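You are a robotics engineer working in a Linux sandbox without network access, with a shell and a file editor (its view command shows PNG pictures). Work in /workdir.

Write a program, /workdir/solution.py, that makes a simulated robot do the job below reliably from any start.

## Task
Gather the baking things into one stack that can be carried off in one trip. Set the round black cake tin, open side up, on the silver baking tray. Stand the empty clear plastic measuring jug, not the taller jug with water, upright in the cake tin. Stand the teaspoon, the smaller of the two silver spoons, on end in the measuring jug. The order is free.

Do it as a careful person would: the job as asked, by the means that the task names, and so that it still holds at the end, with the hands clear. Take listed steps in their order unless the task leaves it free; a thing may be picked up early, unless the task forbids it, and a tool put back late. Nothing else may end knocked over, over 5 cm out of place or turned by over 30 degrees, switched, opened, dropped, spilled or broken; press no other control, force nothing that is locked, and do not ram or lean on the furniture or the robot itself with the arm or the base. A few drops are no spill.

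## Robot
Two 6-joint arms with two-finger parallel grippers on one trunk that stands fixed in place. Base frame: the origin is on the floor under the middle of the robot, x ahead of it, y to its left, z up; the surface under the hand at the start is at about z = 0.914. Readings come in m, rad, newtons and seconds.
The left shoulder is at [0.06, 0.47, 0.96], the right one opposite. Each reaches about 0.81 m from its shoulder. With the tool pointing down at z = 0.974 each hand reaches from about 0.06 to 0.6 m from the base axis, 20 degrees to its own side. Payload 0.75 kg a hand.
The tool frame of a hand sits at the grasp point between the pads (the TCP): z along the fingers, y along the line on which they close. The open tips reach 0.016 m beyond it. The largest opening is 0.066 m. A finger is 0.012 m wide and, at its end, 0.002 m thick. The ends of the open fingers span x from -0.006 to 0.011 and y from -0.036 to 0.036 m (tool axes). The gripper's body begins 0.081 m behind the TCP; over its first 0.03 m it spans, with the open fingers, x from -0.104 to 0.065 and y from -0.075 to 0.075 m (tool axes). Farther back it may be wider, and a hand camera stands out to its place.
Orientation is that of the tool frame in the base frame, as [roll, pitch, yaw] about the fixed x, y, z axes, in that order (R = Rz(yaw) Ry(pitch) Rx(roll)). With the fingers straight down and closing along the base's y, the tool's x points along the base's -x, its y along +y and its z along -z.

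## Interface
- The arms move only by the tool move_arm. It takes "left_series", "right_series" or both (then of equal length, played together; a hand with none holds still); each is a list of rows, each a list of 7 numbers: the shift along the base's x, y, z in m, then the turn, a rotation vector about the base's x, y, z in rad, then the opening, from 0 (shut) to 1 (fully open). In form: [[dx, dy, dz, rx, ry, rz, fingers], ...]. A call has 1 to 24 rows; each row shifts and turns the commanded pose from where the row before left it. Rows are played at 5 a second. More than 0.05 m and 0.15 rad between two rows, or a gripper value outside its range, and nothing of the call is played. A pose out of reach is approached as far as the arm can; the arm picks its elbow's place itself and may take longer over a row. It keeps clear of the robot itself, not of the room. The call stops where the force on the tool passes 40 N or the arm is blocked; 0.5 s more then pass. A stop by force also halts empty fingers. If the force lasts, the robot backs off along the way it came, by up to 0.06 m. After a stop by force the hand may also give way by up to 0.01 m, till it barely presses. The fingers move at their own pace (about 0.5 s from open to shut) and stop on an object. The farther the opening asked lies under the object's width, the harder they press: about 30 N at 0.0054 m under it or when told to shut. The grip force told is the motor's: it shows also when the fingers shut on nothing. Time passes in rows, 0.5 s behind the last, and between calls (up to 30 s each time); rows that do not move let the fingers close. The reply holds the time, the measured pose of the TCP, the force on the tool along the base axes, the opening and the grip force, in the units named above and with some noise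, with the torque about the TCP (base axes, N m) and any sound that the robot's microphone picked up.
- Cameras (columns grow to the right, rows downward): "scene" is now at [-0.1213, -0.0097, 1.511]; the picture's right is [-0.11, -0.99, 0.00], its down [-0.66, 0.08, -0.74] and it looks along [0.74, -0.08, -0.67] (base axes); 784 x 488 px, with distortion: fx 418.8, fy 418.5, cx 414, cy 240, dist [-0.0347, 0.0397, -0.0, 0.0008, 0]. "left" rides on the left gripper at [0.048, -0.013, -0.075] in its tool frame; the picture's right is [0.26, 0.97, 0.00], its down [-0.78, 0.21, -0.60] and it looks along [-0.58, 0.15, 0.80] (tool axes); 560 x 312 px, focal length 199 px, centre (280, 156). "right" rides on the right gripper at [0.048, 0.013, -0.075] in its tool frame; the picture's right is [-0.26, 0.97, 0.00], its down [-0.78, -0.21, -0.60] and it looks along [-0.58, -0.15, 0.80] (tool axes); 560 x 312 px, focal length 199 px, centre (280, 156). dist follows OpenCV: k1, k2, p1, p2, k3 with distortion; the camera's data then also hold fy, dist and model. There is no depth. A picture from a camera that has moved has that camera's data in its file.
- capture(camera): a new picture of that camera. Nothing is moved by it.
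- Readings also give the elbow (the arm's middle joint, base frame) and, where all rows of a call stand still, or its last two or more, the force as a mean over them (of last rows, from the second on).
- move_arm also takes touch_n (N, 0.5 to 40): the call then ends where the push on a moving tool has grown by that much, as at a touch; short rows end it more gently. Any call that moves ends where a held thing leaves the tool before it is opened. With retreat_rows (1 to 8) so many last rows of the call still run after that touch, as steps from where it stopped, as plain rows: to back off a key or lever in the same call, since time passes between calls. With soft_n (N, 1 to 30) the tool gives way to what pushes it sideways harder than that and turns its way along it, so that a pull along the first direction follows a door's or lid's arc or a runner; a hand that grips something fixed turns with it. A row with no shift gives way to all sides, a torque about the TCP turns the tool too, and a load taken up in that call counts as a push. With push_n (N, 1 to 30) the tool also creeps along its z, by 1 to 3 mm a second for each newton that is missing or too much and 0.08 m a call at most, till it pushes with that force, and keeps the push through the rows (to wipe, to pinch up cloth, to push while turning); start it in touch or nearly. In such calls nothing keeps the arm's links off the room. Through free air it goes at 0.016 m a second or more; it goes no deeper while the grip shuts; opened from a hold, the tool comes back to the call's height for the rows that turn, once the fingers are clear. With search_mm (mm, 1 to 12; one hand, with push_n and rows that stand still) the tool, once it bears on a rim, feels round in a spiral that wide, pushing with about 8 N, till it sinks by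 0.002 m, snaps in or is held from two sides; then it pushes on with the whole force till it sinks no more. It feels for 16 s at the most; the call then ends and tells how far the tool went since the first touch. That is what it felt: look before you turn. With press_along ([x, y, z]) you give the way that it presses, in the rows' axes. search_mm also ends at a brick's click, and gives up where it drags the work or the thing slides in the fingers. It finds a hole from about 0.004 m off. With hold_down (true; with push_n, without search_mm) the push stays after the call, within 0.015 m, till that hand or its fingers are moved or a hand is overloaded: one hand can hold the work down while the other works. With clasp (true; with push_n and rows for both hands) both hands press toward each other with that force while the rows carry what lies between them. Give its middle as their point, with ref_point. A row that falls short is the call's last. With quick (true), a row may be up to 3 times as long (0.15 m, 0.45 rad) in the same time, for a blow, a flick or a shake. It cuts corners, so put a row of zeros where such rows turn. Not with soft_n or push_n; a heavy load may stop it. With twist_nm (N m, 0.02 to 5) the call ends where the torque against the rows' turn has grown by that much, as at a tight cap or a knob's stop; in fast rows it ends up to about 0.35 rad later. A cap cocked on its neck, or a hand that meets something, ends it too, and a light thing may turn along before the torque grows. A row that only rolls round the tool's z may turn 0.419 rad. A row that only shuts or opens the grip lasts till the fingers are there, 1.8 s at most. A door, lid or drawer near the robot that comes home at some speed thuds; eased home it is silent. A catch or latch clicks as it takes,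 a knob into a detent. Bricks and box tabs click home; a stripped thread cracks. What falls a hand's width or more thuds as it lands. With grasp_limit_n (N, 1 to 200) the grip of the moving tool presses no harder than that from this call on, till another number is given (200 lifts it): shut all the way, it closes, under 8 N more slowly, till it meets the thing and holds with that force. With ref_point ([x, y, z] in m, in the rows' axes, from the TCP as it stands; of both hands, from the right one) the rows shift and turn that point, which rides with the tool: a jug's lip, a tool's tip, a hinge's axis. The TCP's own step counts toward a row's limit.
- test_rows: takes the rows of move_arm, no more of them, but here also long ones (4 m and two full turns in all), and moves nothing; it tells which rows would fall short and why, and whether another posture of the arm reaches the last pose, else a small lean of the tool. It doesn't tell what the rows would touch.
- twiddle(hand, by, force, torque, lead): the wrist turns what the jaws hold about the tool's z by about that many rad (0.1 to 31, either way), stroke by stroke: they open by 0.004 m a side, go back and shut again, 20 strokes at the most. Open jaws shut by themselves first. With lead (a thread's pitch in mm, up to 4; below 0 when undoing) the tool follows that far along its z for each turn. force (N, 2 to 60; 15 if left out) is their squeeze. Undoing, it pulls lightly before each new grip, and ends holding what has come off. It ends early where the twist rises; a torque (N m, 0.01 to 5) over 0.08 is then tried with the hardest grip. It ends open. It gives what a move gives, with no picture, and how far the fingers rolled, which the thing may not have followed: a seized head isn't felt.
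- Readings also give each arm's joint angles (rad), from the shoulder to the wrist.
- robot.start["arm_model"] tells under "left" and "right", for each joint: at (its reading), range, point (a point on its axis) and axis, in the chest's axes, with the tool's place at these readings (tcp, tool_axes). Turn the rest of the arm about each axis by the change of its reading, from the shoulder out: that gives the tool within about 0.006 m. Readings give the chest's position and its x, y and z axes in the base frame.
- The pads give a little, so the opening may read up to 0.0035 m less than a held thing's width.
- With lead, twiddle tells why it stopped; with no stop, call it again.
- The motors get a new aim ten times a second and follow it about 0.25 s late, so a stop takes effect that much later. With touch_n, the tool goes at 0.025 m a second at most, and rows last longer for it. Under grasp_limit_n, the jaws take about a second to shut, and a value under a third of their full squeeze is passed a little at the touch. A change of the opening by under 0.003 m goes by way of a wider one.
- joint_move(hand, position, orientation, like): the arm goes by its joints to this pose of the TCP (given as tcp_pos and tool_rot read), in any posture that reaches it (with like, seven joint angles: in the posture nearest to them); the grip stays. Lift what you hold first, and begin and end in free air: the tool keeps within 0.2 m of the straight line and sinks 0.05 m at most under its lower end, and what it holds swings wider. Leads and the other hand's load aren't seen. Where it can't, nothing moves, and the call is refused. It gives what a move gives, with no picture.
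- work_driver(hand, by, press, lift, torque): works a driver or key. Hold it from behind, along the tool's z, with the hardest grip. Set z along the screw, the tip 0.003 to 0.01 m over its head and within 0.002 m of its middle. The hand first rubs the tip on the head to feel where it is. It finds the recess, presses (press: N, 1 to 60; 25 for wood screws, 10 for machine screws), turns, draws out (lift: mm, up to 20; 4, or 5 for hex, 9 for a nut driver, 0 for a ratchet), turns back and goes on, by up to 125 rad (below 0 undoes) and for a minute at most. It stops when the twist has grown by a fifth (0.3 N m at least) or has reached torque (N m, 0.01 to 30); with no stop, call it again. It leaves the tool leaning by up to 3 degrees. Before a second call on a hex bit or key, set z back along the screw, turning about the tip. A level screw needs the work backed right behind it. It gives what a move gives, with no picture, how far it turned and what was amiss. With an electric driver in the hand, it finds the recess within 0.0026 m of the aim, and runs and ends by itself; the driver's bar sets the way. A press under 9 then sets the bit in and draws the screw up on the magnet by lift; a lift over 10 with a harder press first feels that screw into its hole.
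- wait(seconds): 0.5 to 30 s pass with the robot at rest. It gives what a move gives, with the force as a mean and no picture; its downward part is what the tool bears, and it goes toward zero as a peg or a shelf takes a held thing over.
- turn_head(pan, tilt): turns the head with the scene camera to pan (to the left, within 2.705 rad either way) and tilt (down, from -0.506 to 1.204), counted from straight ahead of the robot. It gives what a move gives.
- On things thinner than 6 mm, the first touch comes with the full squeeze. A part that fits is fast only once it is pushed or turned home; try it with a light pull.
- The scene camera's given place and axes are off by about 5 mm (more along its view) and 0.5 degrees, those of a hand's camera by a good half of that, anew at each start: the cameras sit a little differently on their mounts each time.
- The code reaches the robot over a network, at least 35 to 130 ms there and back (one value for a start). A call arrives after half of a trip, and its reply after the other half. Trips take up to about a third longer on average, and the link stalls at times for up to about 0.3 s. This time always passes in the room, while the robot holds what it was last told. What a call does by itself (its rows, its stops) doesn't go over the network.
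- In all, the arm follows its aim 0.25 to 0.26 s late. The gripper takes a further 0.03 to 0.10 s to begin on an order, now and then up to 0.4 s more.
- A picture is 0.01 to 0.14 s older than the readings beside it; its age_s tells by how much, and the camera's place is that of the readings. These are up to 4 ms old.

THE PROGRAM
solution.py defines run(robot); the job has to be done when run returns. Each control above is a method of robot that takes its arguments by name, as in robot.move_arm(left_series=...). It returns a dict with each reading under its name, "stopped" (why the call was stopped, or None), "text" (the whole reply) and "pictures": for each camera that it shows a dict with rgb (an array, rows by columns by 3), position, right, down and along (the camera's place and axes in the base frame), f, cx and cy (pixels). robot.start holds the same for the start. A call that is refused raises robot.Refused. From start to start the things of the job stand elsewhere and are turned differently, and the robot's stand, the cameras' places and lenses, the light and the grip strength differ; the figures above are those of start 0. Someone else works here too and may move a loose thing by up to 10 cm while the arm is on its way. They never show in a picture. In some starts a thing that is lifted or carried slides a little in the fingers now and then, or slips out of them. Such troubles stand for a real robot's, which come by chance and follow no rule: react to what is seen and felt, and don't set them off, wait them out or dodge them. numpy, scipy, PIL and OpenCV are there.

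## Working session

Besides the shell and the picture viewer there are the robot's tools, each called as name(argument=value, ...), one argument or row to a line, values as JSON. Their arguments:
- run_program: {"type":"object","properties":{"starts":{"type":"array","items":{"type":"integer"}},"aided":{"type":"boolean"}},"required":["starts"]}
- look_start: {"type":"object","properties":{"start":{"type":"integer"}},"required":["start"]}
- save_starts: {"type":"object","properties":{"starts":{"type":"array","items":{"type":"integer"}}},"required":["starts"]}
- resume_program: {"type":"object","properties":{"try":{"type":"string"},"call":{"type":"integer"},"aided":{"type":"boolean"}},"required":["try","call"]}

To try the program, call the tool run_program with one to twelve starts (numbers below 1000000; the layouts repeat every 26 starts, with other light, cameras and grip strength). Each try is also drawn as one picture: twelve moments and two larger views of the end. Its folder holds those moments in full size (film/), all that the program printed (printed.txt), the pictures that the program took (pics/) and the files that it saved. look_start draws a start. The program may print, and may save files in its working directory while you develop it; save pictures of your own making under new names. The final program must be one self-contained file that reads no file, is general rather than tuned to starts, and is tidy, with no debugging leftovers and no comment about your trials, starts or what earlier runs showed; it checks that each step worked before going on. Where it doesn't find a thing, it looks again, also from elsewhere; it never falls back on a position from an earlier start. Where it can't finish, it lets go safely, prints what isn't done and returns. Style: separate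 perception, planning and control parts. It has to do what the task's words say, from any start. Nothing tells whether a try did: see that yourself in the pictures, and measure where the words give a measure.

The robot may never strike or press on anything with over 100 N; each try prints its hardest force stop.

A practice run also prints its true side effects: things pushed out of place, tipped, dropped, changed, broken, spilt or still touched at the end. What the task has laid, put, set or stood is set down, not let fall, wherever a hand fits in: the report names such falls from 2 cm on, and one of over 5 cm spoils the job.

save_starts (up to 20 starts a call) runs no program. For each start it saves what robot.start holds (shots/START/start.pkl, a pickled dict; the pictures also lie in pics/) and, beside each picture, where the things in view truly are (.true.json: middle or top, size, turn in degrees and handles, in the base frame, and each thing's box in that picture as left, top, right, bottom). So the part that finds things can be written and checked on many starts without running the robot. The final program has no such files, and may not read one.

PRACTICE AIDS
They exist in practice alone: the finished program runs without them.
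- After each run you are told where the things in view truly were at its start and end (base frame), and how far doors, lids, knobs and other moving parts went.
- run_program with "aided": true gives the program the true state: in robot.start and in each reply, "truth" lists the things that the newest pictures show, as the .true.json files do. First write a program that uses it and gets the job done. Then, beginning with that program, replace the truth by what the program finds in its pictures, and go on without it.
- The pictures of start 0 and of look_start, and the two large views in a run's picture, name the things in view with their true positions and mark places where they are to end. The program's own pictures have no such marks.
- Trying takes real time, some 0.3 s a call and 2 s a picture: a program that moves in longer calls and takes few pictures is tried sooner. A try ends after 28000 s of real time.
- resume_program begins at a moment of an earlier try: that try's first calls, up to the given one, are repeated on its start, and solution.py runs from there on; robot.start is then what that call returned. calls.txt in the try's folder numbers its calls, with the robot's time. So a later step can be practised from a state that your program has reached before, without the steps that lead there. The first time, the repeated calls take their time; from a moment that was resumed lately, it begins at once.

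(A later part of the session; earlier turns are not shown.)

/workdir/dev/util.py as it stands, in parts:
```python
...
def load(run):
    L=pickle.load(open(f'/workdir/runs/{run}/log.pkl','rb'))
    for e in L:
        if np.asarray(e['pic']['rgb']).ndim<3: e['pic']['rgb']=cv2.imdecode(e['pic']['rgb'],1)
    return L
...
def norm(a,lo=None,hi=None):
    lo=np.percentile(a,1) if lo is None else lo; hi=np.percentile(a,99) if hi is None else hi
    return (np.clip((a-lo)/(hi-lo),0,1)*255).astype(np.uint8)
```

```bash
cd /workdir && cat src/d_plan.py
```

```text
# ============================== planning ==============================

class Setback(Exception):
    """A step did not go as planned; the scene has to be looked at afresh."""


def tool_axes(heading, lean=0.0, bank=0.0):
    """Fingers down and camera facing heading; lean swings the fingers that way, bank to the left of it."""
    return about(2, heading) @ about(0, bank) @ about(1, -np.asarray(lean)) @ np.diag([-1.0, 1.0, -1.0])


def gripper_points(width):
    """Points on the fingers and on the body of the gripper, in tool axes."""
    edges = np.concatenate([finger_corners(side, width).reshape(3, 4, 3) for side in (-1, 1)], 1)
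    fingers = np.concatenate([np.linspace(edges[0], edges[1], 11), np.linspace(edges[1], edges[2], 4)[1:]])
    return fingers.reshape(-1, 3), np.concatenate(GRIPPER_BODY)


class Kinematics:
    """Closed-form model of one arm. A posture is the swivel, the slopes of upper arm and forearm,
    and the twist, bend and roll of the wrist."""

    def __init__(self, start, side):
        model = start["arm_model"][side]
        joints = np.array(model["point"])
        self.shoulder = joints[1] + np.array(start["chest position"])
        self.upper, self.fore = length(joints[3] - joints[1]), length(joints[5] - joints[3])
        self.hand = length(np.array(model["tcp"]) - joints[5])
        self.bend_limit, self.roll_limit = model["range"][5][1], model["range"][6][1]

    def wrist(self, position, axes):
        return position - self.hand * axes[..., 2] - self.shoulder

    def posture(self, position, axes):
        wrist = self.wrist(position, axes)
        a, b, span = self.upper, self.fore, length(wrist)
        rise = np.arcsin(wrist[..., 2] / span)
        upper = rise + np.arccos(np.clip((a * a + span * span - b * b) / (2 * a * span), -1, 1))
        fore = rise - np.arccos(np.clip((b * b + span * span - a * a) / (2 * b * span), -1, 1))
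        m = np.swapaxes(about(2, bearing(wrist)) @ about(1, np.pi / 2 - fore), -1, -2) @ axes
        return np.stack([bearing(wrist), upper, fore, bearing(m[..., 2]), np.arccos(np.clip(m[..., 2, 2], -1, 1)),
                         np.arctan2(m[..., 2, 1], -m[..., 2, 0])], -1)

    def pose(self, posture):
        swivel, upper, fore, twist, bend, roll = np.moveaxis(posture, -1, 0)
        axes = about(2, swivel) @ about(1, np.pi / 2 - fore) @ about(2, twist) @ about(1, bend) @ about(2, roll)
        out = self.upper * np.cos(upper) + self.fore * np.cos(fore)
        up = self.upper * np.sin(upper) + self.fore * np.sin(fore)
        return self.shoulder + out[..., None] * level(swivel) + up[..., None] * UP + self.hand * axes[..., 2], axes

    def strain(self, position, axes):
        """0 for a pose well inside the arm's ranges, 1 at the edge of what it can do."""
        wrist = self.wrist(position, axes)
        twist, bend, roll = np.moveaxis(self.posture(position, axes)[..., 3:], -1, 0)
        bend_limit = self.bend_limit - 0.45 * np.clip(-np.cos(roll), 0, 1)  # the bracket meets the forearm
        return np.maximum(0, np.max([
            (length(wrist) - self.upper - self.fore + 0.07) / 0.052, (0.15 - length(flat(wrist))) / 0.08,
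            (bend - bend_limit + 0.3) / 0.23, (0.45 - bend) / 0.3,
            (np.abs(roll) - self.roll_limit + 0.2) / 0.13, (np.abs(twist) - 2.0) / 0.7], 0))

    def stretched(self, tool):
        return length(self.wrist(tool.position, tool.axes)) > self.upper + self.fore - 0.05

    def within_reach(self, position, axes):
        """The positions, drawn in toward the shoulder where the elbow would be straight."""
        wrist = self.wrist(position, axes)
        farthest = np.sqrt(np.maximum((self.upper + self.fore - 0.009) ** 2 - wrist[..., 2] ** 2, 0))
        return position - unit(flat(wrist)) * np.maximum(length(flat(wrist)) - farthest, 0)[..., None]

    def solids(self, tool, width):
        """Convex solids that cover the arm, for masking it out of pictures."""
        swivel, upper = self.posture(tool.position, tool.axes)[:2]
        elbow = self.shoulder + self.upper * (np.cos(upper) * level(swivel) + np.sin(upper) * UP)
        wrist = self.shoulder + self.wrist(tool.position, tool.axes)
        ball = 0.05 * unit(grid(*[[-1, 1e-6, 1]] * 3))
        links = [np.concatenate([a + ball, b + ball]) for a, b in ((self.shoulder, elbow), (elbow, wrist))]
        return links + [tool.to_base(part) for part in GRIPPER_BODY + [finger_corners(side, width) for side in (-1, 1)]]


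def effort(strain):
    return 2 * strain ** 3 + 20 * np.maximum(strain - 1, 0)


def crowding(distance, wanted):
    """Cost of a clearance that is smaller than wanted."""
    return 4 * np.maximum(1 - distance / wanted, 0) ** 2


def solid_distance(own, shape):
    """Distance of points, given in a thing's own axes, from that thing taken as solid."""
    above = own[..., 2] - shape.height
    if shape is TRAY:
        beside = np.max(np.abs(own[..., :2]) - shape.half, -1)
    else:
        beside = length(flat(own)) - shape.rim
    distance = np.hypot(np.maximum(above, 0), np.maximum(beside, 0)) + np.minimum(np.maximum(above, beside), 0)
    return np.minimum(distance, handle_distance(own)) if shape is JUG else distance


def handle_distance(own):
    return length(own - np.clip(own, [0.055, -0.011, 0.025], [0.101, 0.011, 0.137]))


def clearance(points, things):
    """The smallest distance of each set of points from the things, a dict of shapes and their places."""
    distances = [solid_distance(place.to_own(points), shape).min(-1) for shape, place in things.items()]
    return np.min(distances + [np.ones(points.shape[:-2])], 0)


def fingertip_z(tool, width):
    return tool.to_base(gripper_points(width)[0])[:, 2].min()


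def fingers_hemmed_in(tool, width, things):
    fingers = tool.to_base(gripper_points(width)[0])
    return clearance(fingers, things) < 0.01 or fingertip_z(tool, width) < COUNTER_Z + 0.025


def plan_travel(kin, start, goal, things, carried):
    """Tool poses along a sweep of the joints, arched as far as the gripper and the carried points need."""
    a, b = kin.posture(start.position, start.axes), kin.posture(goal.position, goal.axes)
    s = np.linspace(0, 1, 61)
    arches = np.arange(0, 0.61, 0.05)
    lifts = np.outer(arches, np.sin(np.pi * s).clip(0) ** 0.7)
    positions, axes = kin.pose(a + s[:, None] * (b - a) + np.multiply.outer(lifts, [0, 1, 1, 0, 0, 0]))
    points = riding(positions, axes, np.concatenate([*gripper_points(MAX_OPENING), carried]))
    room = np.minimum(clearance(points, things), points[..., 2].min(-1) - COUNTER_Z - 0.03)
    wanted = np.minimum(0.045, np.minimum(room[:, :1] + 0.15 * s, room[:, -1:] + 0.15 * s[::-1]))
    best = np.argmin(np.max(wanted - room, 1) + 0.02 * arches)
    return [Place(p, r) for p, r in zip(positions[best], axes[best])]


def plan_rest(kin):
    """A pose out at the arm's own side, where it hides nothing from the scene camera."""
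    swivel = 0.6 * np.sign(kin.shoulder[1])
    return Place(kin.shoulder + 0.22 * level(swivel) + 0.25 * UP, tool_axes(swivel, 0.15))


def plan_search(kin):
    """High poses from which the hand camera sees the counter ahead of the arm and ahead of the robot's middle."""
    swivels = -np.sign(kin.shoulder[1]) * np.array([0.1, 0.7])
    return [Place(kin.shoulder + 0.42 * level(swivel) + 0.3 * UP, tool_axes(swivel, 0.6)) for swivel in swivels]


def plan_look(kin, target, distance, heading, lean, things, carried):
    """A tool pose from which the hand camera sees target between the fingertips, or past them if they are shut."""
    sight = np.array([-0.18, 0, 0.98] if len(carried) else [-0.36, 0, 0.93])
    swing, leans, far = grid(np.radians(np.arange(-180, 180, 10)), np.arange(-0.5, 0.9, 0.05), [0.85, 1.0, 1.15, 1.3]).T
    axes = tool_axes(heading + swing, leans)
    positions = target - apply(axes, np.array([0.048, 0, -0.075]) + np.outer(far * distance, sight))
    points = riding(positions, axes, np.concatenate([*gripper_points(MAX_OPENING), carried]))
    room = np.minimum(clearance(points, things), points[..., 2].min(-1) - COUNTER_Z - 0.02)
    best = np.argmin(effort(kin.strain(positions, axes)) + 3 * crowding(room, 0.035)
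                     + 0.5 * swing ** 2 + 2 * (leans - lean) ** 2 + 5 * (far - 1) ** 2)
    return Place(positions[best], axes[best])


def pinch_poses(vessel, depth, around, side, lean):
    """Tool poses, from the vessel's foot, that pinch its wall depth below the rim at the bearing around."""
    heading = around - side * np.pi / 2
    z = vessel.height - depth
    ahead = 0.45 * depth * np.tan(lean)  # centres the leaning pads on the curved wall
    positions = (vessel.radius(z) - 0.001) * level(around) + ahead[..., None] * level(heading) + z * UP
    return positions, tool_axes(heading, lean, -side * np.arctan(vessel.taper))


def raised(kin, positions, axes, feet, height, radius, tipping):
    """Tool poses raised with what they carry, and swung about its feet toward the shoulder to shorten the reach."""
    tipping = np.asarray(tipping)[..., None]
    swing = turn(tipping * np.cross(UP, unit(flat(kin.shoulder - feet))))
    return feet + apply(swing, positions - feet) + (height + radius * np.sin(tipping)) * UP, swing @ axes


def plan_hover(kin, low, foot, height, radius):
    """The pose that holds a thing height above where low stands it, tipped no more than the reach calls for."""
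    tipping = np.arange(0, 0.8, 0.025)
    positions, axes = raised(kin, low.position, low.axes, foot, height, radius, tipping)
    best = np.argmin(effort(kin.strain(positions, axes)) + 4 * tipping + 10 * tipping ** 2)
    return Place(positions[best], axes[best])


Transfer = namedtuple("Transfer", "grip middle yaw")
PINCH_DEPTH = {TIN: 0.028, JUG: 0.021}
CARRY_HEIGHT = {TIN: TRAY.height + 0.075, JUG: TIN.height + 0.055}  # with room for a slide in the fingers


def seat(vessel, middle, yaw):
    """Where the foot goes for a place centred on middle: the jug's body and handle get the same room."""
    return middle - (0.022 if vessel is JUG else 0.0) * level(yaw)


def way_out(axes, vessel, room):
    """The shift that takes pinching fingers up and back until their tips have so much room above the rim."""
    way = UP - axes[..., 2]
    return way / way[..., 2:] * (PINCH_DEPTH[vessel] + TIP_REACH + room)


def jug_place_cost(kin, feet, yaw, tin):
    """The jug needs room in the tin; the hand that brings the spoon needs it near, with the handle out of the way."""
    offset = flat(feet - tin.position)
    extent = np.maximum(length(offset) + JUG.radius(TIN.height), length(offset + 0.101 * level(yaw)))
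    stretch = np.maximum(length(flat(feet - kin.shoulder)) - 0.57, 0) / 0.075
    return (3 * crowding(TIN.foot - extent, 0.021) + effort(stretch)
            + 0.3 * crowding(np.abs(wrap(yaw - bearing(kin.shoulder - feet))), 0.9))


def plan_transfer(kin, vessel, middles, things):
    """Chooses how to pinch a vessel, on which of the middles to set it down (the first is the best)
    and how it is turned there. The grip is the tool in the vessel's axes."""
    source = things[vessel]
    around, side, lean = grid(np.radians(np.arange(-180, 180, 10)), [-1, 1], np.arange(0, 0.95, 0.1)).T
    offsets, own_axes = pinch_poses(vessel, PINCH_DEPTH[vessel], around, side, lean)
    picks, axes = source.to_base(offsets), source.axes @ own_axes
    fingers, body = (riding(picks, axes, part) for part in gripper_points(MAX_OPENING))
    points = np.concatenate([fingers, body], 1)
    strain = np.max([kin.strain(picks + shift, axes) for shift in (0, 0.04 * UP, way_out(axes, vessel, 0.03))], 0)
    cost = (effort(strain) + 1.5 * lean ** 3 + 0.1 * kin.posture(picks, axes)[:, 5] ** 2
            + crowding(clearance(points, {s: p for s, p in things.items() if s is not vessel}), 0.02)
            + crowding(vessel.wall_distance(source.to_own(body)).min(-1), 0.012))
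    if vessel is JUG:
        cost += (crowding(handle_distance(source.to_own(points)).min(-1), 0.02)
                 + 3 * crowding(np.abs(around), 1.1) + 3 * crowding(np.pi - np.abs(around), 1.1))
    pick, which, swing = grid(np.argsort(cost)[:150], range(len(middles)), np.radians(np.arange(-120, 121, 10))).T
    pick, middle, yaw = pick.astype(int), middles[which.astype(int)], source.yaw + swing
    feet = seat(vessel, middle, yaw)
    low, low_axes = feet + apply(about(2, yaw), offsets[pick]), about(2, yaw) @ own_axes[pick]
    far_strain = np.max([kin.strain(low, low_axes), kin.strain(low + way_out(low_axes, vessel, 0.02), low_axes),
                         kin.strain(*raised(kin, low, low_axes, feet, CARRY_HEIGHT[vessel], vessel.foot, 0.2))], 0)
    cost = cost[pick] + effort(far_strain) + 0.1 * swing ** 2 + 0.12 * which ** 2
    if vessel is JUG:
        cost += jug_place_cost(kin, feet, yaw, things[TIN])
    best = np.argmin(cost)
    if max(strain[pick[best]], far_strain[best]) > 1.2:
        return None
    return Transfer(Place(offsets[pick[best]], own_axes[pick[best]]), middle[best], yaw[best])


def between(start, end, share):
    """The pose that lies a share of the way from start to end."""
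    return Place(start.position + share * (end.position - start.position),
                 turn(share * rotvec_of(end.axes @ start.axes.T)) @ start.axes)


def levelled(place, pivot):
    """The place swung upright about the pivot."""
    swing = turn(place.tilt * unit(np.cross(place.axes[:, 2], UP) + 1e-9))
    return Place(pivot + swing @ (place.position - pivot), swing @ place.axes)


def plan_carry(kin, vessel, held, tool, transfer, supports):
    """Tool poses that hold the vessel level and raised: beside its support, and above its place."""
    end = Place(seat(vessel, transfer.middle, transfer.yaw), about(2, transfer.yaw))
    start = Place(flat(held.position) + end.position * UP, about(2, held.yaw))
    near = clearance(np.linspace(start.position, end.position, 41)[:, None], supports) < 0.145
    beside = between(start, end, np.argmax(near) / 40)
    return [plan_hover(kin, place.carrying(held.relative(tool)), place.position, CARRY_HEIGHT[vessel], vessel.foot)
            for place in (beside, end)]


def stands_on_tray(tin, tray):
    return bool(np.all(np.abs(tray.to_own(tin.position)[:2]) < TRAY.half - TIN.foot - 0.005))


def stands_in_tin(jug, tin):
    return length(flat(jug.position - tin.position)) < 0.055


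def plan_tin_places(tray, jug_shoulder):
    """Places for the tin along the tray: from its middle, or what the arm with the jug reaches, toward the robot."""
    shoulder = flat(tray.to_own(jug_shoulder))
    along, across = np.clip([1.4, 0.4] * (length(shoulder) - np.array([0.6, 0.64])), 0, [0.06, 0.008])
    return tray.to_base(np.sign(shoulder) * grid(np.arange(along, 0.061, 0.015), [across], [0.0]) + TRAY.floor * UP)


def plan_jug_places(tin, shoulder):
    """Places for the jug: from the tin's middle a little toward the arm."""
    return tin.position + TIN.floor * UP + np.outer([0, 0.008, 0.016], unit(flat(shoulder - tin.position)))


SPOON_OPENING = 0.038
SPOON_GRIP = np.array([-0.045, 0.0, 0.003])
SPOON_TIP = np.array([TEASPOON.half_length, 0.0, 0.008])
SPOON_END = np.array([-TEASPOON.half_length, 0.0, 0.003])
FINGERTIPS = np.array([0.001, 0.0, TIP_REACH])

Insertion = namedtuple("Insertion", "above inside cost")
IMPOSSIBLE = 100


def plan_insertion(kin, held, things):
    """Tool poses above and in the jug for a spoon that lies at held in tool axes. It ends on its bowl's tip,
    slanting a little the way the fingers point."""
    jug, side = things[JUG], np.sign(held.axes[0, 0])
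    upright = np.arccos(held.axes[2, 0])
    gaps = [0.005, 0.007, 0.01, 0.014, 0.019, 0.026, 0.034, 0.042]
    swing, slant, ahead, gap = grid(np.arange(-1.5, 1.6, 0.25), np.arange(0.15, 0.46, 0.05),
                                    np.arange(-0.02, 0.016, 0.005), gaps).T
    pointing = bearing(jug.position - kin.shoulder) + swing
    axes = tool_axes(pointing + np.pi * (side < 0), side * (upright - slant))
    feet = jug.position + ahead[:, None] * level(pointing) + np.outer(JUG.floor + gap, UP)
    positions = feet - axes @ held.to_base(SPOON_TIP)
    fingers, body = (riding(positions, axes, part) for part in gripper_points(0.014))
    own = jug.to_own(fingers)
    room = np.min([JUG.wall_distance(own).min(-1), handle_distance(own).min(-1), clearance(body, things),
                   JUG.top - 0.009 - length(flat(jug.to_own(positions + axes @ held.to_base(SPOON_END))))], 0)
    strain = np.maximum(kin.strain(positions, axes), kin.strain(positions + 0.015 * UP, axes))
    cost = (effort(strain) + 3 * crowding(room, 0.01) + (gap / 0.011) ** 2 + 0.3 * swing ** 2 + 12 * (slant - 0.23) ** 2
            + ((ahead - 0.008) / 0.016) ** 2 + IMPOSSIBLE * ((strain > 1.2) | (room < 0.003)))
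    best = np.argmin(cost)
    inside = Place(positions[best], axes[best])
    return Insertion(plan_hover(kin, inside, feet[best], JUG.height + 0.036 - gap[best], 0.0), inside, cost[best])


def squared(spoon, tool):
    """The spoon as fingers that close on its handle leave it: between their tips and along their pads."""
    along = np.cross(tool.axes[:, 1], UP)
    axes = about(2, bearing(along * np.sign(along @ spoon.axes[:, 0])))
    tips = tool.to_base(FINGERTIPS)
    return Place(tips - axes @ [spoon.to_own(tips)[0], 0, SPOON_GRIP[2]], axes)


def lies_clear(spoon, things):
    return spoon.tilt < 0.05 and clearance(spoon.to_base([SPOON_BOWL, SPOON_END]), things) > 0


def plan_spoon_grip(kin, spoon, things):
    """The tool, in the spoon's axes, with its fingertips on the surface either side of the handle. It leans
    so that the fingers point toward the bowl, which lets the spoon hang deep in the jug."""
    if not lies_clear(spoon, things):
        return None
    skew, options = np.arange(-0.8, 0.81, 0.05), []
    bowls = spoon.to_base(SPOON_GRIP) + level(spoon.yaw + skew)[:, None] * np.array([[0.05], [0.08], [0.11]])
    skew_cost = (10 + 20 * crowding(clearance(bowls, things), 0.025)) * skew ** 2  # skew fingers swing the bowl round
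    for side, lean in grid([1, -1], [0.6, 0.5, 0.7, 0.4]):
        axes = tool_axes(spoon.yaw + np.pi * (side > 0) + skew, -side * lean)
        positions = spoon.to_base(SPOON_GRIP) - axes @ FINGERTIPS
        fingers, body = (riding(positions, axes, part) for part in gripper_points(SPOON_OPENING))
        strain = np.maximum(kin.strain(positions, axes), kin.strain(positions + 0.035 * UP, axes))
        room = np.min([clearance(body, things), clearance(fingers, things) + 0.01,
                       body[..., 2].min(-1) - COUNTER_Z - 0.006], 0)
        cost = effort(strain) + 3 * crowding(room, 0.025) + skew_cost + IMPOSSIBLE * ((strain > 1.15) | (room < 0.008))
        best = np.argmin(cost)
        if cost[best] < IMPOSSIBLE:
            tool = Place(positions[best], axes[best])
            insertion = plan_insertion(kin, tool.relative(squared(spoon, tool)), things)
            options.append((cost[best] + 3 * (side < 0) + insertion.cost, tool))
            if options[-1][0] < 2:
                break
    cost, tool = min(options, key=lambda option: option[0], default=(IMPOSSIBLE, None))
    return spoon.relative(tool) if cost < IMPOSSIBLE else None


NARROW_OPENING = 0.03


def plan_cramped_grip(kin, spoon, things):
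    """The tool, in the spoon's axes, for whichever grip on its handle has the most room."""
    along, aside, side, skew, lean, bank = grid(
        np.arange(-0.052, 0.01, 0.014), [-0.004, 0, 0.004], [0, np.pi],
        np.linspace(-0.6, 0.6, 5), np.linspace(-0.6, 0.6, 7), np.linspace(-0.45, 0.45, 7)).T
    axes = tool_axes(spoon.yaw + side + skew, lean, bank)
    tips = spoon.to_base(np.stack([along, aside, np.full_like(along, SPOON_GRIP[2])], -1))
    positions = tips - axes @ FINGERTIPS
    points = riding(positions, axes, np.concatenate(gripper_points(NARROW_OPENING)))
    gap = riding(tips, axes, grid([0], np.linspace(-0.55, 0.55, 9) * NARROW_OPENING, [0]))
    to_tin = TIN.wall_distance(things[TIN].to_own(np.concatenate([points, gap - 0.012 * UP], 1))).min(-1)
    to_jug = clearance(points, {JUG: things[JUG]})
    above_tray = np.maximum(tips[:, 2] - COUNTER_Z - 2 * TRAY.height, 0)
    to_tray = TRAY.wall_distance(things[TRAY].to_own(gap)).min(-1) + above_tray
    strain = np.maximum(kin.strain(positions, axes), kin.strain(positions - 0.05 * axes[..., 2], axes))
    slant = np.arccos(np.clip(-axes[..., 2] @ spoon.axes[:, 2], -1, 1))
    cost = (effort(strain) + crowding(to_tin, 0.012) + crowding(to_jug, 0.02) + crowding(to_tray, 0.014)
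            + 3 * skew ** 2 + slant ** 2 + 5 * bank ** 2 + (aside / 0.005) ** 2 + ((along + 0.02) / 0.04) ** 2
            + IMPOSSIBLE * ((strain > 1.15) | (to_tin < 0.001) | (to_jug < 0.005) | (slant > 0.85)))
    best = np.argmin(cost)
    return spoon.relative(Place(positions[best], axes[best])) if cost[best] < IMPOSSIBLE else None


def plan_bare_spot(kin, tray, view):
    """A point on the bare counter beside the tray, on the arm's side."""
    offsets = grid([0.03, 0.06, 0.0, 0.09], TRAY.half[1] + np.array([0.15, 0.12]), [0.0])
    sites = tray.to_base(np.sign(tray.to_own(kin.shoulder)) * offsets)
    bare = bareness(view, sites[:, None] + area_points(0.008, 0.0, np.zeros(3), 0.085))
    return sites[np.argmax(bare - 0.002 * np.arange(len(sites)))]


def plan_laying(kin, grip, spot, things):
    """How to lay a spoon in this grip down on the spot, so that it can be gripped well afterwards."""
    yaw = np.radians(np.arange(0, 360, 15))
    axes, cost = about(2, yaw), 0.1 * wrap(yaw - bearing(spot - kin.shoulder)) ** 2
    for hand in (grip, Place(SPOON_GRIP + TIP_REACH * UP, tool_axes(np.pi, -0.6))):
        positions, turned = spot + axes @ hand.position, axes @ hand.axes
        points = riding(positions, turned, np.concatenate(gripper_points(SPOON_OPENING)))
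        cost += effort(kin.strain(positions + 0.03 * UP, turned)) + 3 * crowding(clearance(points, things), 0.04)
    return Place(spot, axes[np.argmin(cost)])


def plan_turning_up(kin, held, inside, spot):
    """Tool poses that hold the spoon over the spot as it goes into the jug: low, and high enough to cross its rim."""
    tip = inside.carrying(held).to_base(SPOON_TIP)
    swing = about(2, bearing(spot - kin.shoulder) - bearing(tip - kin.shoulder))
    on_spot = Place(spot + swing @ (inside.position - tip), swing @ inside.axes)
    return on_spot.shifted(0.045 * UP), on_spot.shifted((JUG.height + 0.05) * UP)
```

```bash
cd /workdir && cat src/e_control.py; cat dev/rep.py
```

```text
# ============================== control ==============================

class Arm:
    """One arm. Its pose is kept in the scene camera's frame: the reading less the error seen last."""

    def __init__(self, robot, side):
        self.robot, self.side = robot, side
        self.kin = Kinematics(robot.start, side)
        self.opening = self.approach_opening = MAX_OPENING
        self.load, self.felt_loss = None, False
        self.forget_error()
        self.read(robot.start)

    def read(self, reply):
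        axes = Rotation.from_euler("xyz", reply[f"{self.side}_tool_rot"]).as_matrix()
        self.reading = Place(reply[f"{self.side}_tcp_pos"], axes)
        self.width = reply[f"{self.side}_grip_width"]

    @property
    def tool(self):
        return Place(self.reading.position - self.shift_error, self.reading.axes @ self.turn_error.T)

    @property
    def holding(self):
        return self.opening == 0 and self.width > 0.00055

    @property
    def may_hold(self):
        """A spoon that has rolled flat between the pads hardly parts them."""
        return self.load and (self.holding or (self.load.shape is TEASPOON and not self.felt_loss))

    @property
    def load_place(self):
        return self.tool.carrying(self.load.place)

    @property
    def carried(self):
        """Points on what the hand carries, in tool axes."""
        return self.load.place.to_base(self.load.shape.hull()) if self.load else np.zeros((0, 3))

    def align(self, seen, known):
        """Takes the reading's error from a thing that the hand camera has at seen and that stands at known;
        tells whether that error is small enough to be believed."""
        tool = known.carrying(seen.relative(self.tool))
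        if length(self.reading.position - tool.position) > 0.035:
            return False
        self.shift_error, self.turn_error = self.reading.position - tool.position, tool.axes.T @ self.reading.axes
        return True

    def forget_error(self):
        self.shift_error, self.turn_error = np.zeros(3), np.eye(3)

    def look(self):
        view = View(self.robot.capture(camera=self.side)["pictures"][self.side])
        camera = self.tool.carrying(self.reading.relative(Place(view.position, view.axes)))
        view.position, view.axes = camera.position, camera.axes
        return view.without([self.tool.to_base(finger_corners(side, self.width)) for side in (-1, 1)], 8)

    def play(self, rows, **options):
        """Plays rows of shifts and turns; tells why they were stopped, if they were."""
        rows = [[*map(float, row), self.opening / MAX_OPENING] for row in rows]
        for i in range(0, len(rows), 24):
            try:
                reply = self.robot.move_arm(**{f"{self.side}_series": rows[i:i + 24]}, **options)
            except self.robot.Refused as refusal:
                raise Setback(str(refusal)) from refusal
            self.read(reply)
            if reply["stopped"]:
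                return reply["stopped"]
        return None

    def rows_through(self, poses, step, spin):
        """Rows that pass through the poses at up to step metres and spin radians each, easing in and out."""
        poses = [self.tool] + list(poses)
        positions, turns = np.array([p.position for p in poses]), Rotation.from_matrix([p.axes for p in poses])
        spans = np.maximum(length(np.diff(positions, axis=0)) / step, (turns[1:] * turns[:-1].inv()).magnitude() / spin)
        marks = np.concatenate([[0], np.cumsum(spans + 1e-6)])
        pace = np.concatenate([[0.5], np.ones(int(np.ceil(marks[-1])) - 1), [0.5]])
        times = np.minimum(np.concatenate([[0], np.cumsum(pace)]) * marks[-1] / pace.sum(), marks[-1])
        positions = np.stack([np.interp(times, marks, column) for column in positions.T], 1)
        turns = Slerp(marks, turns)(times)
        readings = self.kin.within_reach(positions[1:] + self.shift_error, turns[1:].as_matrix() @ self.turn_error)
        positions[1:] = readings - self.shift_error
        return np.hstack([np.diff(positions, axis=0), (turns[1:] * turns[:-1].inv()).as_rotvec()])

    def move(self, *poses, step=0.03, spin=0.12):
        """Moves through the poses; a stop or a lost load is a setback."""
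        for _ in range(2):
            held = self.holding
            stopped = self.play(self.rows_through(poses, step, spin))
            if self.load and not self.holding and (held or stopped):
                self.felt_loss = bool(stopped)
                raise Setback(f"the {self.load.shape.name} is not in the fingers")
            if not stopped:
                return
            if not self.kin.stretched(self.reading):  # at a stretch, mere joint friction reads as a large force
                break
            poses = poses[np.argmin([length(pose.position - self.tool.position) for pose in poses]):]
        raise Setback(stopped)

    def settle(self, pose, step=0.015, tolerance=0.004):
        """Moves to a pose and takes up what the soft joints leave of the way."""
        for _ in range(3):
            error = self.tool.relative(pose)
            if length(error.position) < tolerance and length(rotvec_of(error.axes)) < 0.06:
                return
            self.move(pose, step=step)
        if length(pose.position - self.tool.position) > tolerance + 0.012:
            raise Setback(f"the {self.side} hand did not get where it was sent")

    def travel(self, goal, things):
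        """Goes to a pose by a way that clears the things."""
        step, spin = (0.03, 0.11) if self.load else (0.045, 0.14)
        self.approach_opening = self.opening or self.approach_opening
        self.move(*plan_travel(self.kin, self.tool, goal, things, self.carried), step=step, spin=spin)

    def set_opening(self, opening):
        self.opening = opening
        self.play([np.zeros(6)])

    def press_down(self, rows):
        stopped = self.play([np.zeros(6)] * rows, push_n=4, press_along=[0, 0, -1])
        if stopped:
            raise Setback(stopped)

    def sink(self, rows, lowest):
        """Goes down until the tool, or what it holds, bears lightly on something; tells whether it did above lowest."""
        self.press_down(rows)
        while self.tool.position[2] > lowest:
            before = self.tool.position[2]
            self.press_down(4)
            if before - self.tool.position[2] < 0.0012:
                return True
        return False

    def touch_down(self, z):
        """Sets the fingertips on the surface at height z and takes the reading's error from that.
        Beyond the surface's edge they stop a little below it."""
        reach = self.tool.position[2] - fingertip_z(self.tool, self.width)
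        if self.sink(10, z + reach - 0.018):
            self.shift_error = self.shift_error + (self.tool.position[2] - reach - z) * UP

    def shut_on_surface(self):
        """Shuts the fingers by steps with their tips kept on the surface, so that they catch a flat thing by its edges.
        If it rolls up instead, they let it fall back once."""
        for _ in range(2):
            for opening, rows in ((0.016, 6), (0.0125, 2), (0.009, 2), (0, 4)):
                self.opening = opening
                self.press_down(rows)
            if self.width > 0.004 or not self.holding:
                return

    def rise(self, way, step=0.015):
        """Shifts the tool by way, and again if the soft joints leave it much too low."""
        goal = self.tool.shifted(way)
        for _ in range(3):
            self.move(goal, step=step)
            if self.tool.position[2] > goal.position[2] - 0.018:
                return

    def let_go(self, opening, way):
        """Opens the fingers and draws them away."""
        self.load, self.felt_loss = None, False
        self.set_opening(opening)
        self.rise(way)
"""compact report of runs: python3 -m dev.rep PREFIX"""
from dev.util import *
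import re
from scipy.spatial.transform import Rotation
mm=lambda v:','.join(str(int(round(x*1000))) for x in np.atleast_1d(v))
for d in sorted(sum((glob.glob(f'runs/{p}*') for p in sys.argv[1:]),[]),key=lambda d:(d[:8],int(d.split('start')[1]))):
    E=pickle.load(open(d+'/ev.pkl','rb')); txt=open(d+'/out.txt').read(); o=[]
    for i,e in enumerate(E):
        T=e['truth']; 
        if not T or i<2: continue
        P=E[i-1]['truth']; R=Rotation.from_euler('xyz',e['rot']).as_matrix(); h=-R[:2,0]/np.linalg.norm(R[:2,0]); H=np.array([h,[-h[1],h[0]]])
        near=lambda: min(('tin','jug'),key=lambda k:abs(np.linalg.norm(T[k][0][:2]-e['pos'][:2])-(.1 if k=='tin' else .06))+abs(e['pos'][2]-(.96 if k=='tin' else 1.04)))
        if 'pinch/set_opening' in e['tag']:
            k=near(); kk='jb' if k=='jug' else k; Q=E[i-3]['truth']
            o.append(f"{k} push {mm(H@(T[kk][0]-Q[kk][0])[:2])} t{T[k][2]} e {mm(H@e['err'][0][:2])},{mm(e['err'][0][2])} w{e['w']*1e3:.1f}")
        if 'set_down/let_go/set_opening' in e['tag']:
            k=near(); o.append(f"fall {mm(P[k][0][2]-T[k][0][2])} t{P[k][2]} F{E[i-1]['F'][2]:.0f}")
        if 'insert_spoon/let_go/set_opening' in e['tag']:
            F=E[-1]['truth']; j0=[x for x in E[:i] if 'take_spoon' in x['tag']][-1]['truth']
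            o.append(f"spoon fall {mm(P['spoon'][0][2]-F['spoon'][0][2])} t{P['spoon'][2]}>{F['spoon'][2]} at {mm(H@(P['spoon'][0]-j0['jb'][0])[:2])} jug t{P['jug'][2]} moved {mm(np.linalg.norm(F['jb'][0]-j0['jb'][0]))}")
        if 'shut_on_surface' in e['tag'] and 'shut_on_surface' in E[i-1]['tag']: o.append(f"sp z{mm(e['pos'][2])} F{e['F'][2]:.0f} w{e['w']*1e3:.1f}")
    print(d[5:],' | '.join(o))
    x=re.findall(r'SETBACK (.*)',txt)+re.findall(r'(spoon_evidence .*)',txt)+re.findall(r'(\w*Error.*)',txt)
    print('    hand',' '.join(re.findall(r'find_from_hand .* m0?(.\d+)>',txt)),'; held',' '.join(re.findall(r'find_held .* m0?(.\d+)>',txt)),';','; '.join(y[:70] for y in x))
```

```bash
cd /workdir && cat dev/z_debug.py | head -80; OMP_NUM_THREADS=1 python3 -m dev.rep 02 03 2>/dev/null | grep -o '^[0-9a-z_]*\|spoon fall[^|]*' | grep -v '^$' | paste -sd' ' | sed 's/ \(0[23][0-9]_\)/\n\1/g' | awk '{print}' | tail -110 | cut -c1-110
```

```text
import pickle, sys, traceback
_out = open('out.txt', 'w'); _log = []; _truth = {}; _job = []; _ev = []
def _note(*a): print(*a, file=_out, flush=True)
def _mm(v): return ','.join(str(int(round(x * 1000))) for x in v)
def _fmt(x):
    if isinstance(x, Place): return f"<{_mm(x.position)} y{np.degrees(x.yaw):.0f} t{np.degrees(x.tilt):.0f} m{x.match:.2f}>"
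    if isinstance(x, (tuple, list)): return ' '.join(_fmt(y) for y in x)
    if isinstance(x, np.ndarray): return _mm(x) if x.size < 4 else f"best {np.degrees(HANDLE_YAWS[np.argmax(x)]):.0f} {x.max():.2f}"
    if isinstance(x, float): return f"{x:.3f}"
    return getattr(x, 'name', str(x))
_depth = [0]
def _trace(name):
    f = globals().get(name)
    if f is None: return
    def g(*a, **k):
        _depth[0] += 1
        try: r = f(*a, **k)
        finally: _depth[0] -= 1
        if not _depth[0]: _note('  =', name, ' '.join(x.name for x in a if hasattr(x, 'name')), _fmt(r))
        return r
    globals()[name] = g
for _n in [n for n in list(globals()) if n.startswith(('find_', 'sight_', 'fit_', 'track_'))] + 'spoon_evidence with_handle plan_transfer plan_spoon_grip plan_insertion plan_cramped_grip plan_bare_spot plan_laying plan_turning_up plan_righting'.split(): _trace(_n)
class _Robot:
    def __init__(self, r): self.r = r; self.start = r.start; self.Refused = r.Refused; self.n = 0; self.see(r.start); self.cmd = {s: np.array(r.start[s + '_tcp_pos']) for s in ('left', 'right')}
    def see(self, rep):
        ch = []
        for t in rep.get('truth') or []:
            k = {'cake tin': 'tin', 'baking tray': 'tray', 'teaspoon': 'spoon', 'measuring jug': 'jug'}.get(t['name'])
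            if not k: continue
            if 'top' in t: k = 'jb'
            v = (np.array(t.get('centre', t.get('top'))), t['yaw'], t.get('tilt', 0), t.get('foot_top_z', [0])[0])
            o = _truth.get(k)
            if o is None or np.abs(o[0] - v[0]).max() > 0.0005 or o[1:] != v[1:]:
                ch.append(f"{k}[{_mm(v[0])}]" if k == 'jb' else f"{k}[{_mm(v[0])} y{v[1]:.0f} t{v[2]} f{v[3]*1000:.0f}]")
            _truth[k] = v
        return ' '.join(ch)
    def __getattr__(self, name):
        def call(**k):
            rep = getattr(self.r, name)(**k); self.n += 1
            st = [f.name for f in traceback.extract_stack()[:-1] if f.name not in ('play', 'g')][-3:]
            ch = self.see(rep)
            if name == 'capture':
                pic = dict(rep['pictures'][k['camera']]); pic['rgb'] = cv2.imencode('.png', np.asarray(pic['rgb']))[1]
                j = _job[0]
                _log.append(dict(n=self.n, cam=k['camera'], tag='/'.join(st), pic=pic, truth=dict(_truth),
                                 things={s.name: (p.position.copy(), p.axes.copy()) for s, p in j.things.items()},
                                 arms={a.side: (a.reading.position, a.reading.axes, a.shift_error, a.turn_error, a.width) for a in j.arms}))
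                _note(self.n, 'PIC', len(_log) - 1, k['camera'], '/'.join(st), ch)
            elif name == 'move_arm':
                s = 'left' if 'left_series' in k else 'right'
                self.cmd[s] = self.cmd[s] + np.array(k[s + '_series'])[:, :3].sum(0)
                if rep['stopped']: self.cmd[s] = np.array(rep[s + '_tcp_pos'])
                _note(self.n, rep['clock'], s[0], '/'.join(st[-2:]), _mm(rep[s + '_tcp_pos']), 'off', _mm(rep[s + '_tcp_pos'] - self.cmd[s]), 'Fz', rep[s + '_contact_force'][2], 'w', round(rep[s + '_grip_width'] * 1000, 1),
                      (rep['stopped'] or '').replace('stopped in ', '').replace('the force on the tool changed by as much as was asked', 'TOUCH').split(';')[0],
                      *[f"{a}:{b}" for a, b in rep.items() if 'sound' in a or 'hear' in a], ch)
                _ev.append(dict(n=self.n, side=s, tag='/'.join(f.name for f in traceback.extract_stack()), pos=np.array(rep[s + '_tcp_pos']), rot=rep[s + '_tool_rot'], w=rep[s + '_grip_width'], F=rep[s + '_contact_force'], stop=rep['stopped'], truth=dict(_truth),
                                err=[(a.shift_error, a.turn_error) for a in _job[0].arms if a.side == s][0]))
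            return rep
        return call
_init = Job.__init__
def _i(self, robot): _init(self, robot); _job.append(self)
Job.__init__ = _i
_sb = Setback.__init__
def _s(self, *a): _sb(self, *a); _note('SETBACK', *a)
Setback.__init__ = _s
_run = run
def run(robot):
    r = _Robot(robot); _note('start', {k: (_mm(v[0]), v[1]) for k, v in _truth.items()})
    try: _run(r)
    except Exception: _note(traceback.format_exc()); print(traceback.format_exc()[-150:])
    pickle.dump(_log, open('log.pkl', 'wb')); pickle.dump(_ev, open('ev.pkl', 'wb'))
020_start38 spoon fall 0 t87>85 at -41,-8 jug t0 moved 0
020_start60 spoon fall 12 t78>71 at 19,4 jug t0 moved 0
020_start61 spoon fall 5 t79>75 at 28,7 jug t0 moved 1
020_start62 spoon fall 9 t80>67 at 7,2 jug t0 moved 0
020_start63
020_start64 spoon fall 7 t80>75 at -25,2 jug t0 moved 0
020_start65 spoon fall 0 t7>7 at 91,-97 jug t0 moved 8
020_start74 spoon fall 13 t77>69 at 16,-2 jug t0 moved 0
021_start66
021_start67
021_start68
021_start70
022_start71 spoon fall 13 t73>66 at 11,12 jug t0 moved 0
022_start73 spoon fall 19 t101>51 at 4,-13 jug t0 moved 5
022_start76 spoon fall 4 t77>68 at 12,4 jug t0 moved 6
022_start81
022_start90 spoon fall 1 t76>73 at -25,10 jug t0 moved 0
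022_start93 spoon fall 12 t96>95 at 21,1 jug t0 moved 0
023_start78 spoon fall 5 t79>69 at 12,-9 jug t0 moved 5
023_start79
023_start80
023_start82 spoon fall 4 t85>78 at 21,11 jug t0 moved 4
023_start84
024_start74 spoon fall 9 t78>71 at 17,-6 jug t0 moved 3
024_start85 spoon fall 3 t81>72 at 17,-2 jug t0 moved 0
024_start86 spoon fall 7 t76>67 at 13,0 jug t0 moved 0
024_start87 spoon fall 8 t80>68 at 11,-5 jug t0 moved 0
024_start88 spoon fall 8 t81>69 at 13,5 jug t0 moved 0
024_start99 spoon fall 6 t81>76 at 14,-12 jug t0 moved 4
```

```bash
cd /workdir && cat > dev/t31.py <<'E'
from dev.util import *
rows=[]
for d in sorted(glob.glob('runs/0[23]*')):
    try: E=pickle.load(open(d+'/ev.pkl','rb'))
    except Exception: continue
    idx=[i for i,e in enumerate(E) if 'insert_spoon/let_go/set_opening' in e['tag']]
    if not idx or not E[-1]['truth']: continue
    i=idx[-1]
    try:
        P=E[i-1]['truth'];Q=E[i]['truth'];F=E[-1]['truth']
        def tip(T):
            c,y,t,f=T['spoon']; 
            return c,y,t,f
        r=lambda T:np.linalg.norm((T['spoon'][0]-T['jb'][0])[:2])*1000
        rows.append((F['spoon'][2],d[5:],f"before t{P['spoon'][2]} r{r(P):.0f} f{P['spoon'][3]*1000:.0f} open t{Q['spoon'][2]} r{r(Q):.0f} jt{Q['jug'][2]} end t{F['spoon'][2]} r{r(F):.0f} z{F['spoon'][0][2]*1000:.0f} w{E[i-1]['w']*1000:.1f}"))
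    except Exception as e: print(d,e)
rows.sort()
print(len(rows)); print([r[0] for r in rows])
for r in rows[:16]: print(r[1],r[2])
print()
for r in rows[60:70]: print(r[1],r[2])
E
OMP_NUM_THREADS=1 python3 -m dev.t31
```

```text
79
[7, 49, 51, 64, 66, 66, 67, 67, 67, 67, 67, 67, 67, 67, 67, 67, 68, 68, 68, 68, 68, 68, 68, 68, 68, 68, 68, 68, 69, 69, 69, 69, 69, 69, 70, 70, 70, 71, 71, 71, 71, 71, 71, 71, 71, 71, 72, 72, 72, 72, 72, 72, 72, 73, 73, 73, 74, 74, 74, 74, 75, 75, 75, 76, 78, 78, 80, 85, 95, 95, 96, 97, 97, 97, 100, 101, 109, 124, 132]
020_start65 before t7 r127 f915 open t7 r127 jt0 end t7 r127 z931 w9.0
033_start279 before t74 r19 f930 open t66 r24 jt2 end t49 r3 z977 w7.6
022_start73 before t101 r14 f923 open t51 r6 jt0 end t51 r6 z974 w1.3
032_start264 before t74 r12 f929 open t64 r21 jt0 end t64 r20 z988 w7.4
022_start71 before t73 r16 f933 open t66 r22 jt0 end t66 r22 z989 w7.2
028_start231 before t98 r17 f925 open t66 r21 jt0 end t66 r23 z989 w6.1
020_start62 before t80 r7 f929 open t67 r23 jt0 end t67 r23 z990 w7.8
024_start86 before t76 r13 f928 open t67 r22 jt0 end t67 r22 z990 w7.7
027_start212 before t74 r16 f931 open t67 r21 jt0 end t67 r21 z989 w7.0
027_start222 before t79 r11 f931 open t67 r24 jt0 end t67 r24 z990 w8.0
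031_start252 before t74 r14 f930 open t67 r22 jt0 end t67 r22 z989 w7.6
031_start253 before t74 r16 f931 open t67 r23 jt0 end t67 r23 z990 w7.3
032_start268 before t79 r14 f928 open t67 r23 jt0 end t67 r23 z989 w7.5
032_start270 before t80 r8 f928 open t67 r24 jt0 end t67 r22 z989 w7.8
033_start276 before t74 r18 f934 open t67 r25 jt0 end t67 r25 z990 w7.2
033_start283 before t78 r9 f928 open t67 r23 jt0 end t67 r23 z989 w7.7

020_start61 before t79 r27 f928 open t75 r31 jt0 end t75 r31 z993 w7.8
020_start64 before t80 r25 f930 open t75 r31 jt0 end t75 r31 z993 w8.1
029_start236 before t84 r23 f925 open t75 r33 jt0 end t75 r33 z993 w8.2
024_start99 before t81 r18 f924 open t76 r23 jt0 end t76 r23 z989 w7.8
023_start82 before t85 r24 f925 open t78 r28 jt0 end t78 r28 z991 w7.9
027_start220 before t82 r32 f924 open t78 r36 jt0 end t78 r36 z994 w7.9
029_start246 before t85 r32 f925 open t80 r38 jt0 end t80 r38 z994 w8.0
020_start38 before t87 r42 f925 open t85 r44 jt0 end t85 r44 z995 w8.0
022_start93 before t96 r21 f932 open t95 r25 jt0 end t95 r25 z991 w1.6
027_start213 before t96 r14 f934 open t95 r22 jt0 end t95 r22 z990 w1.9
```

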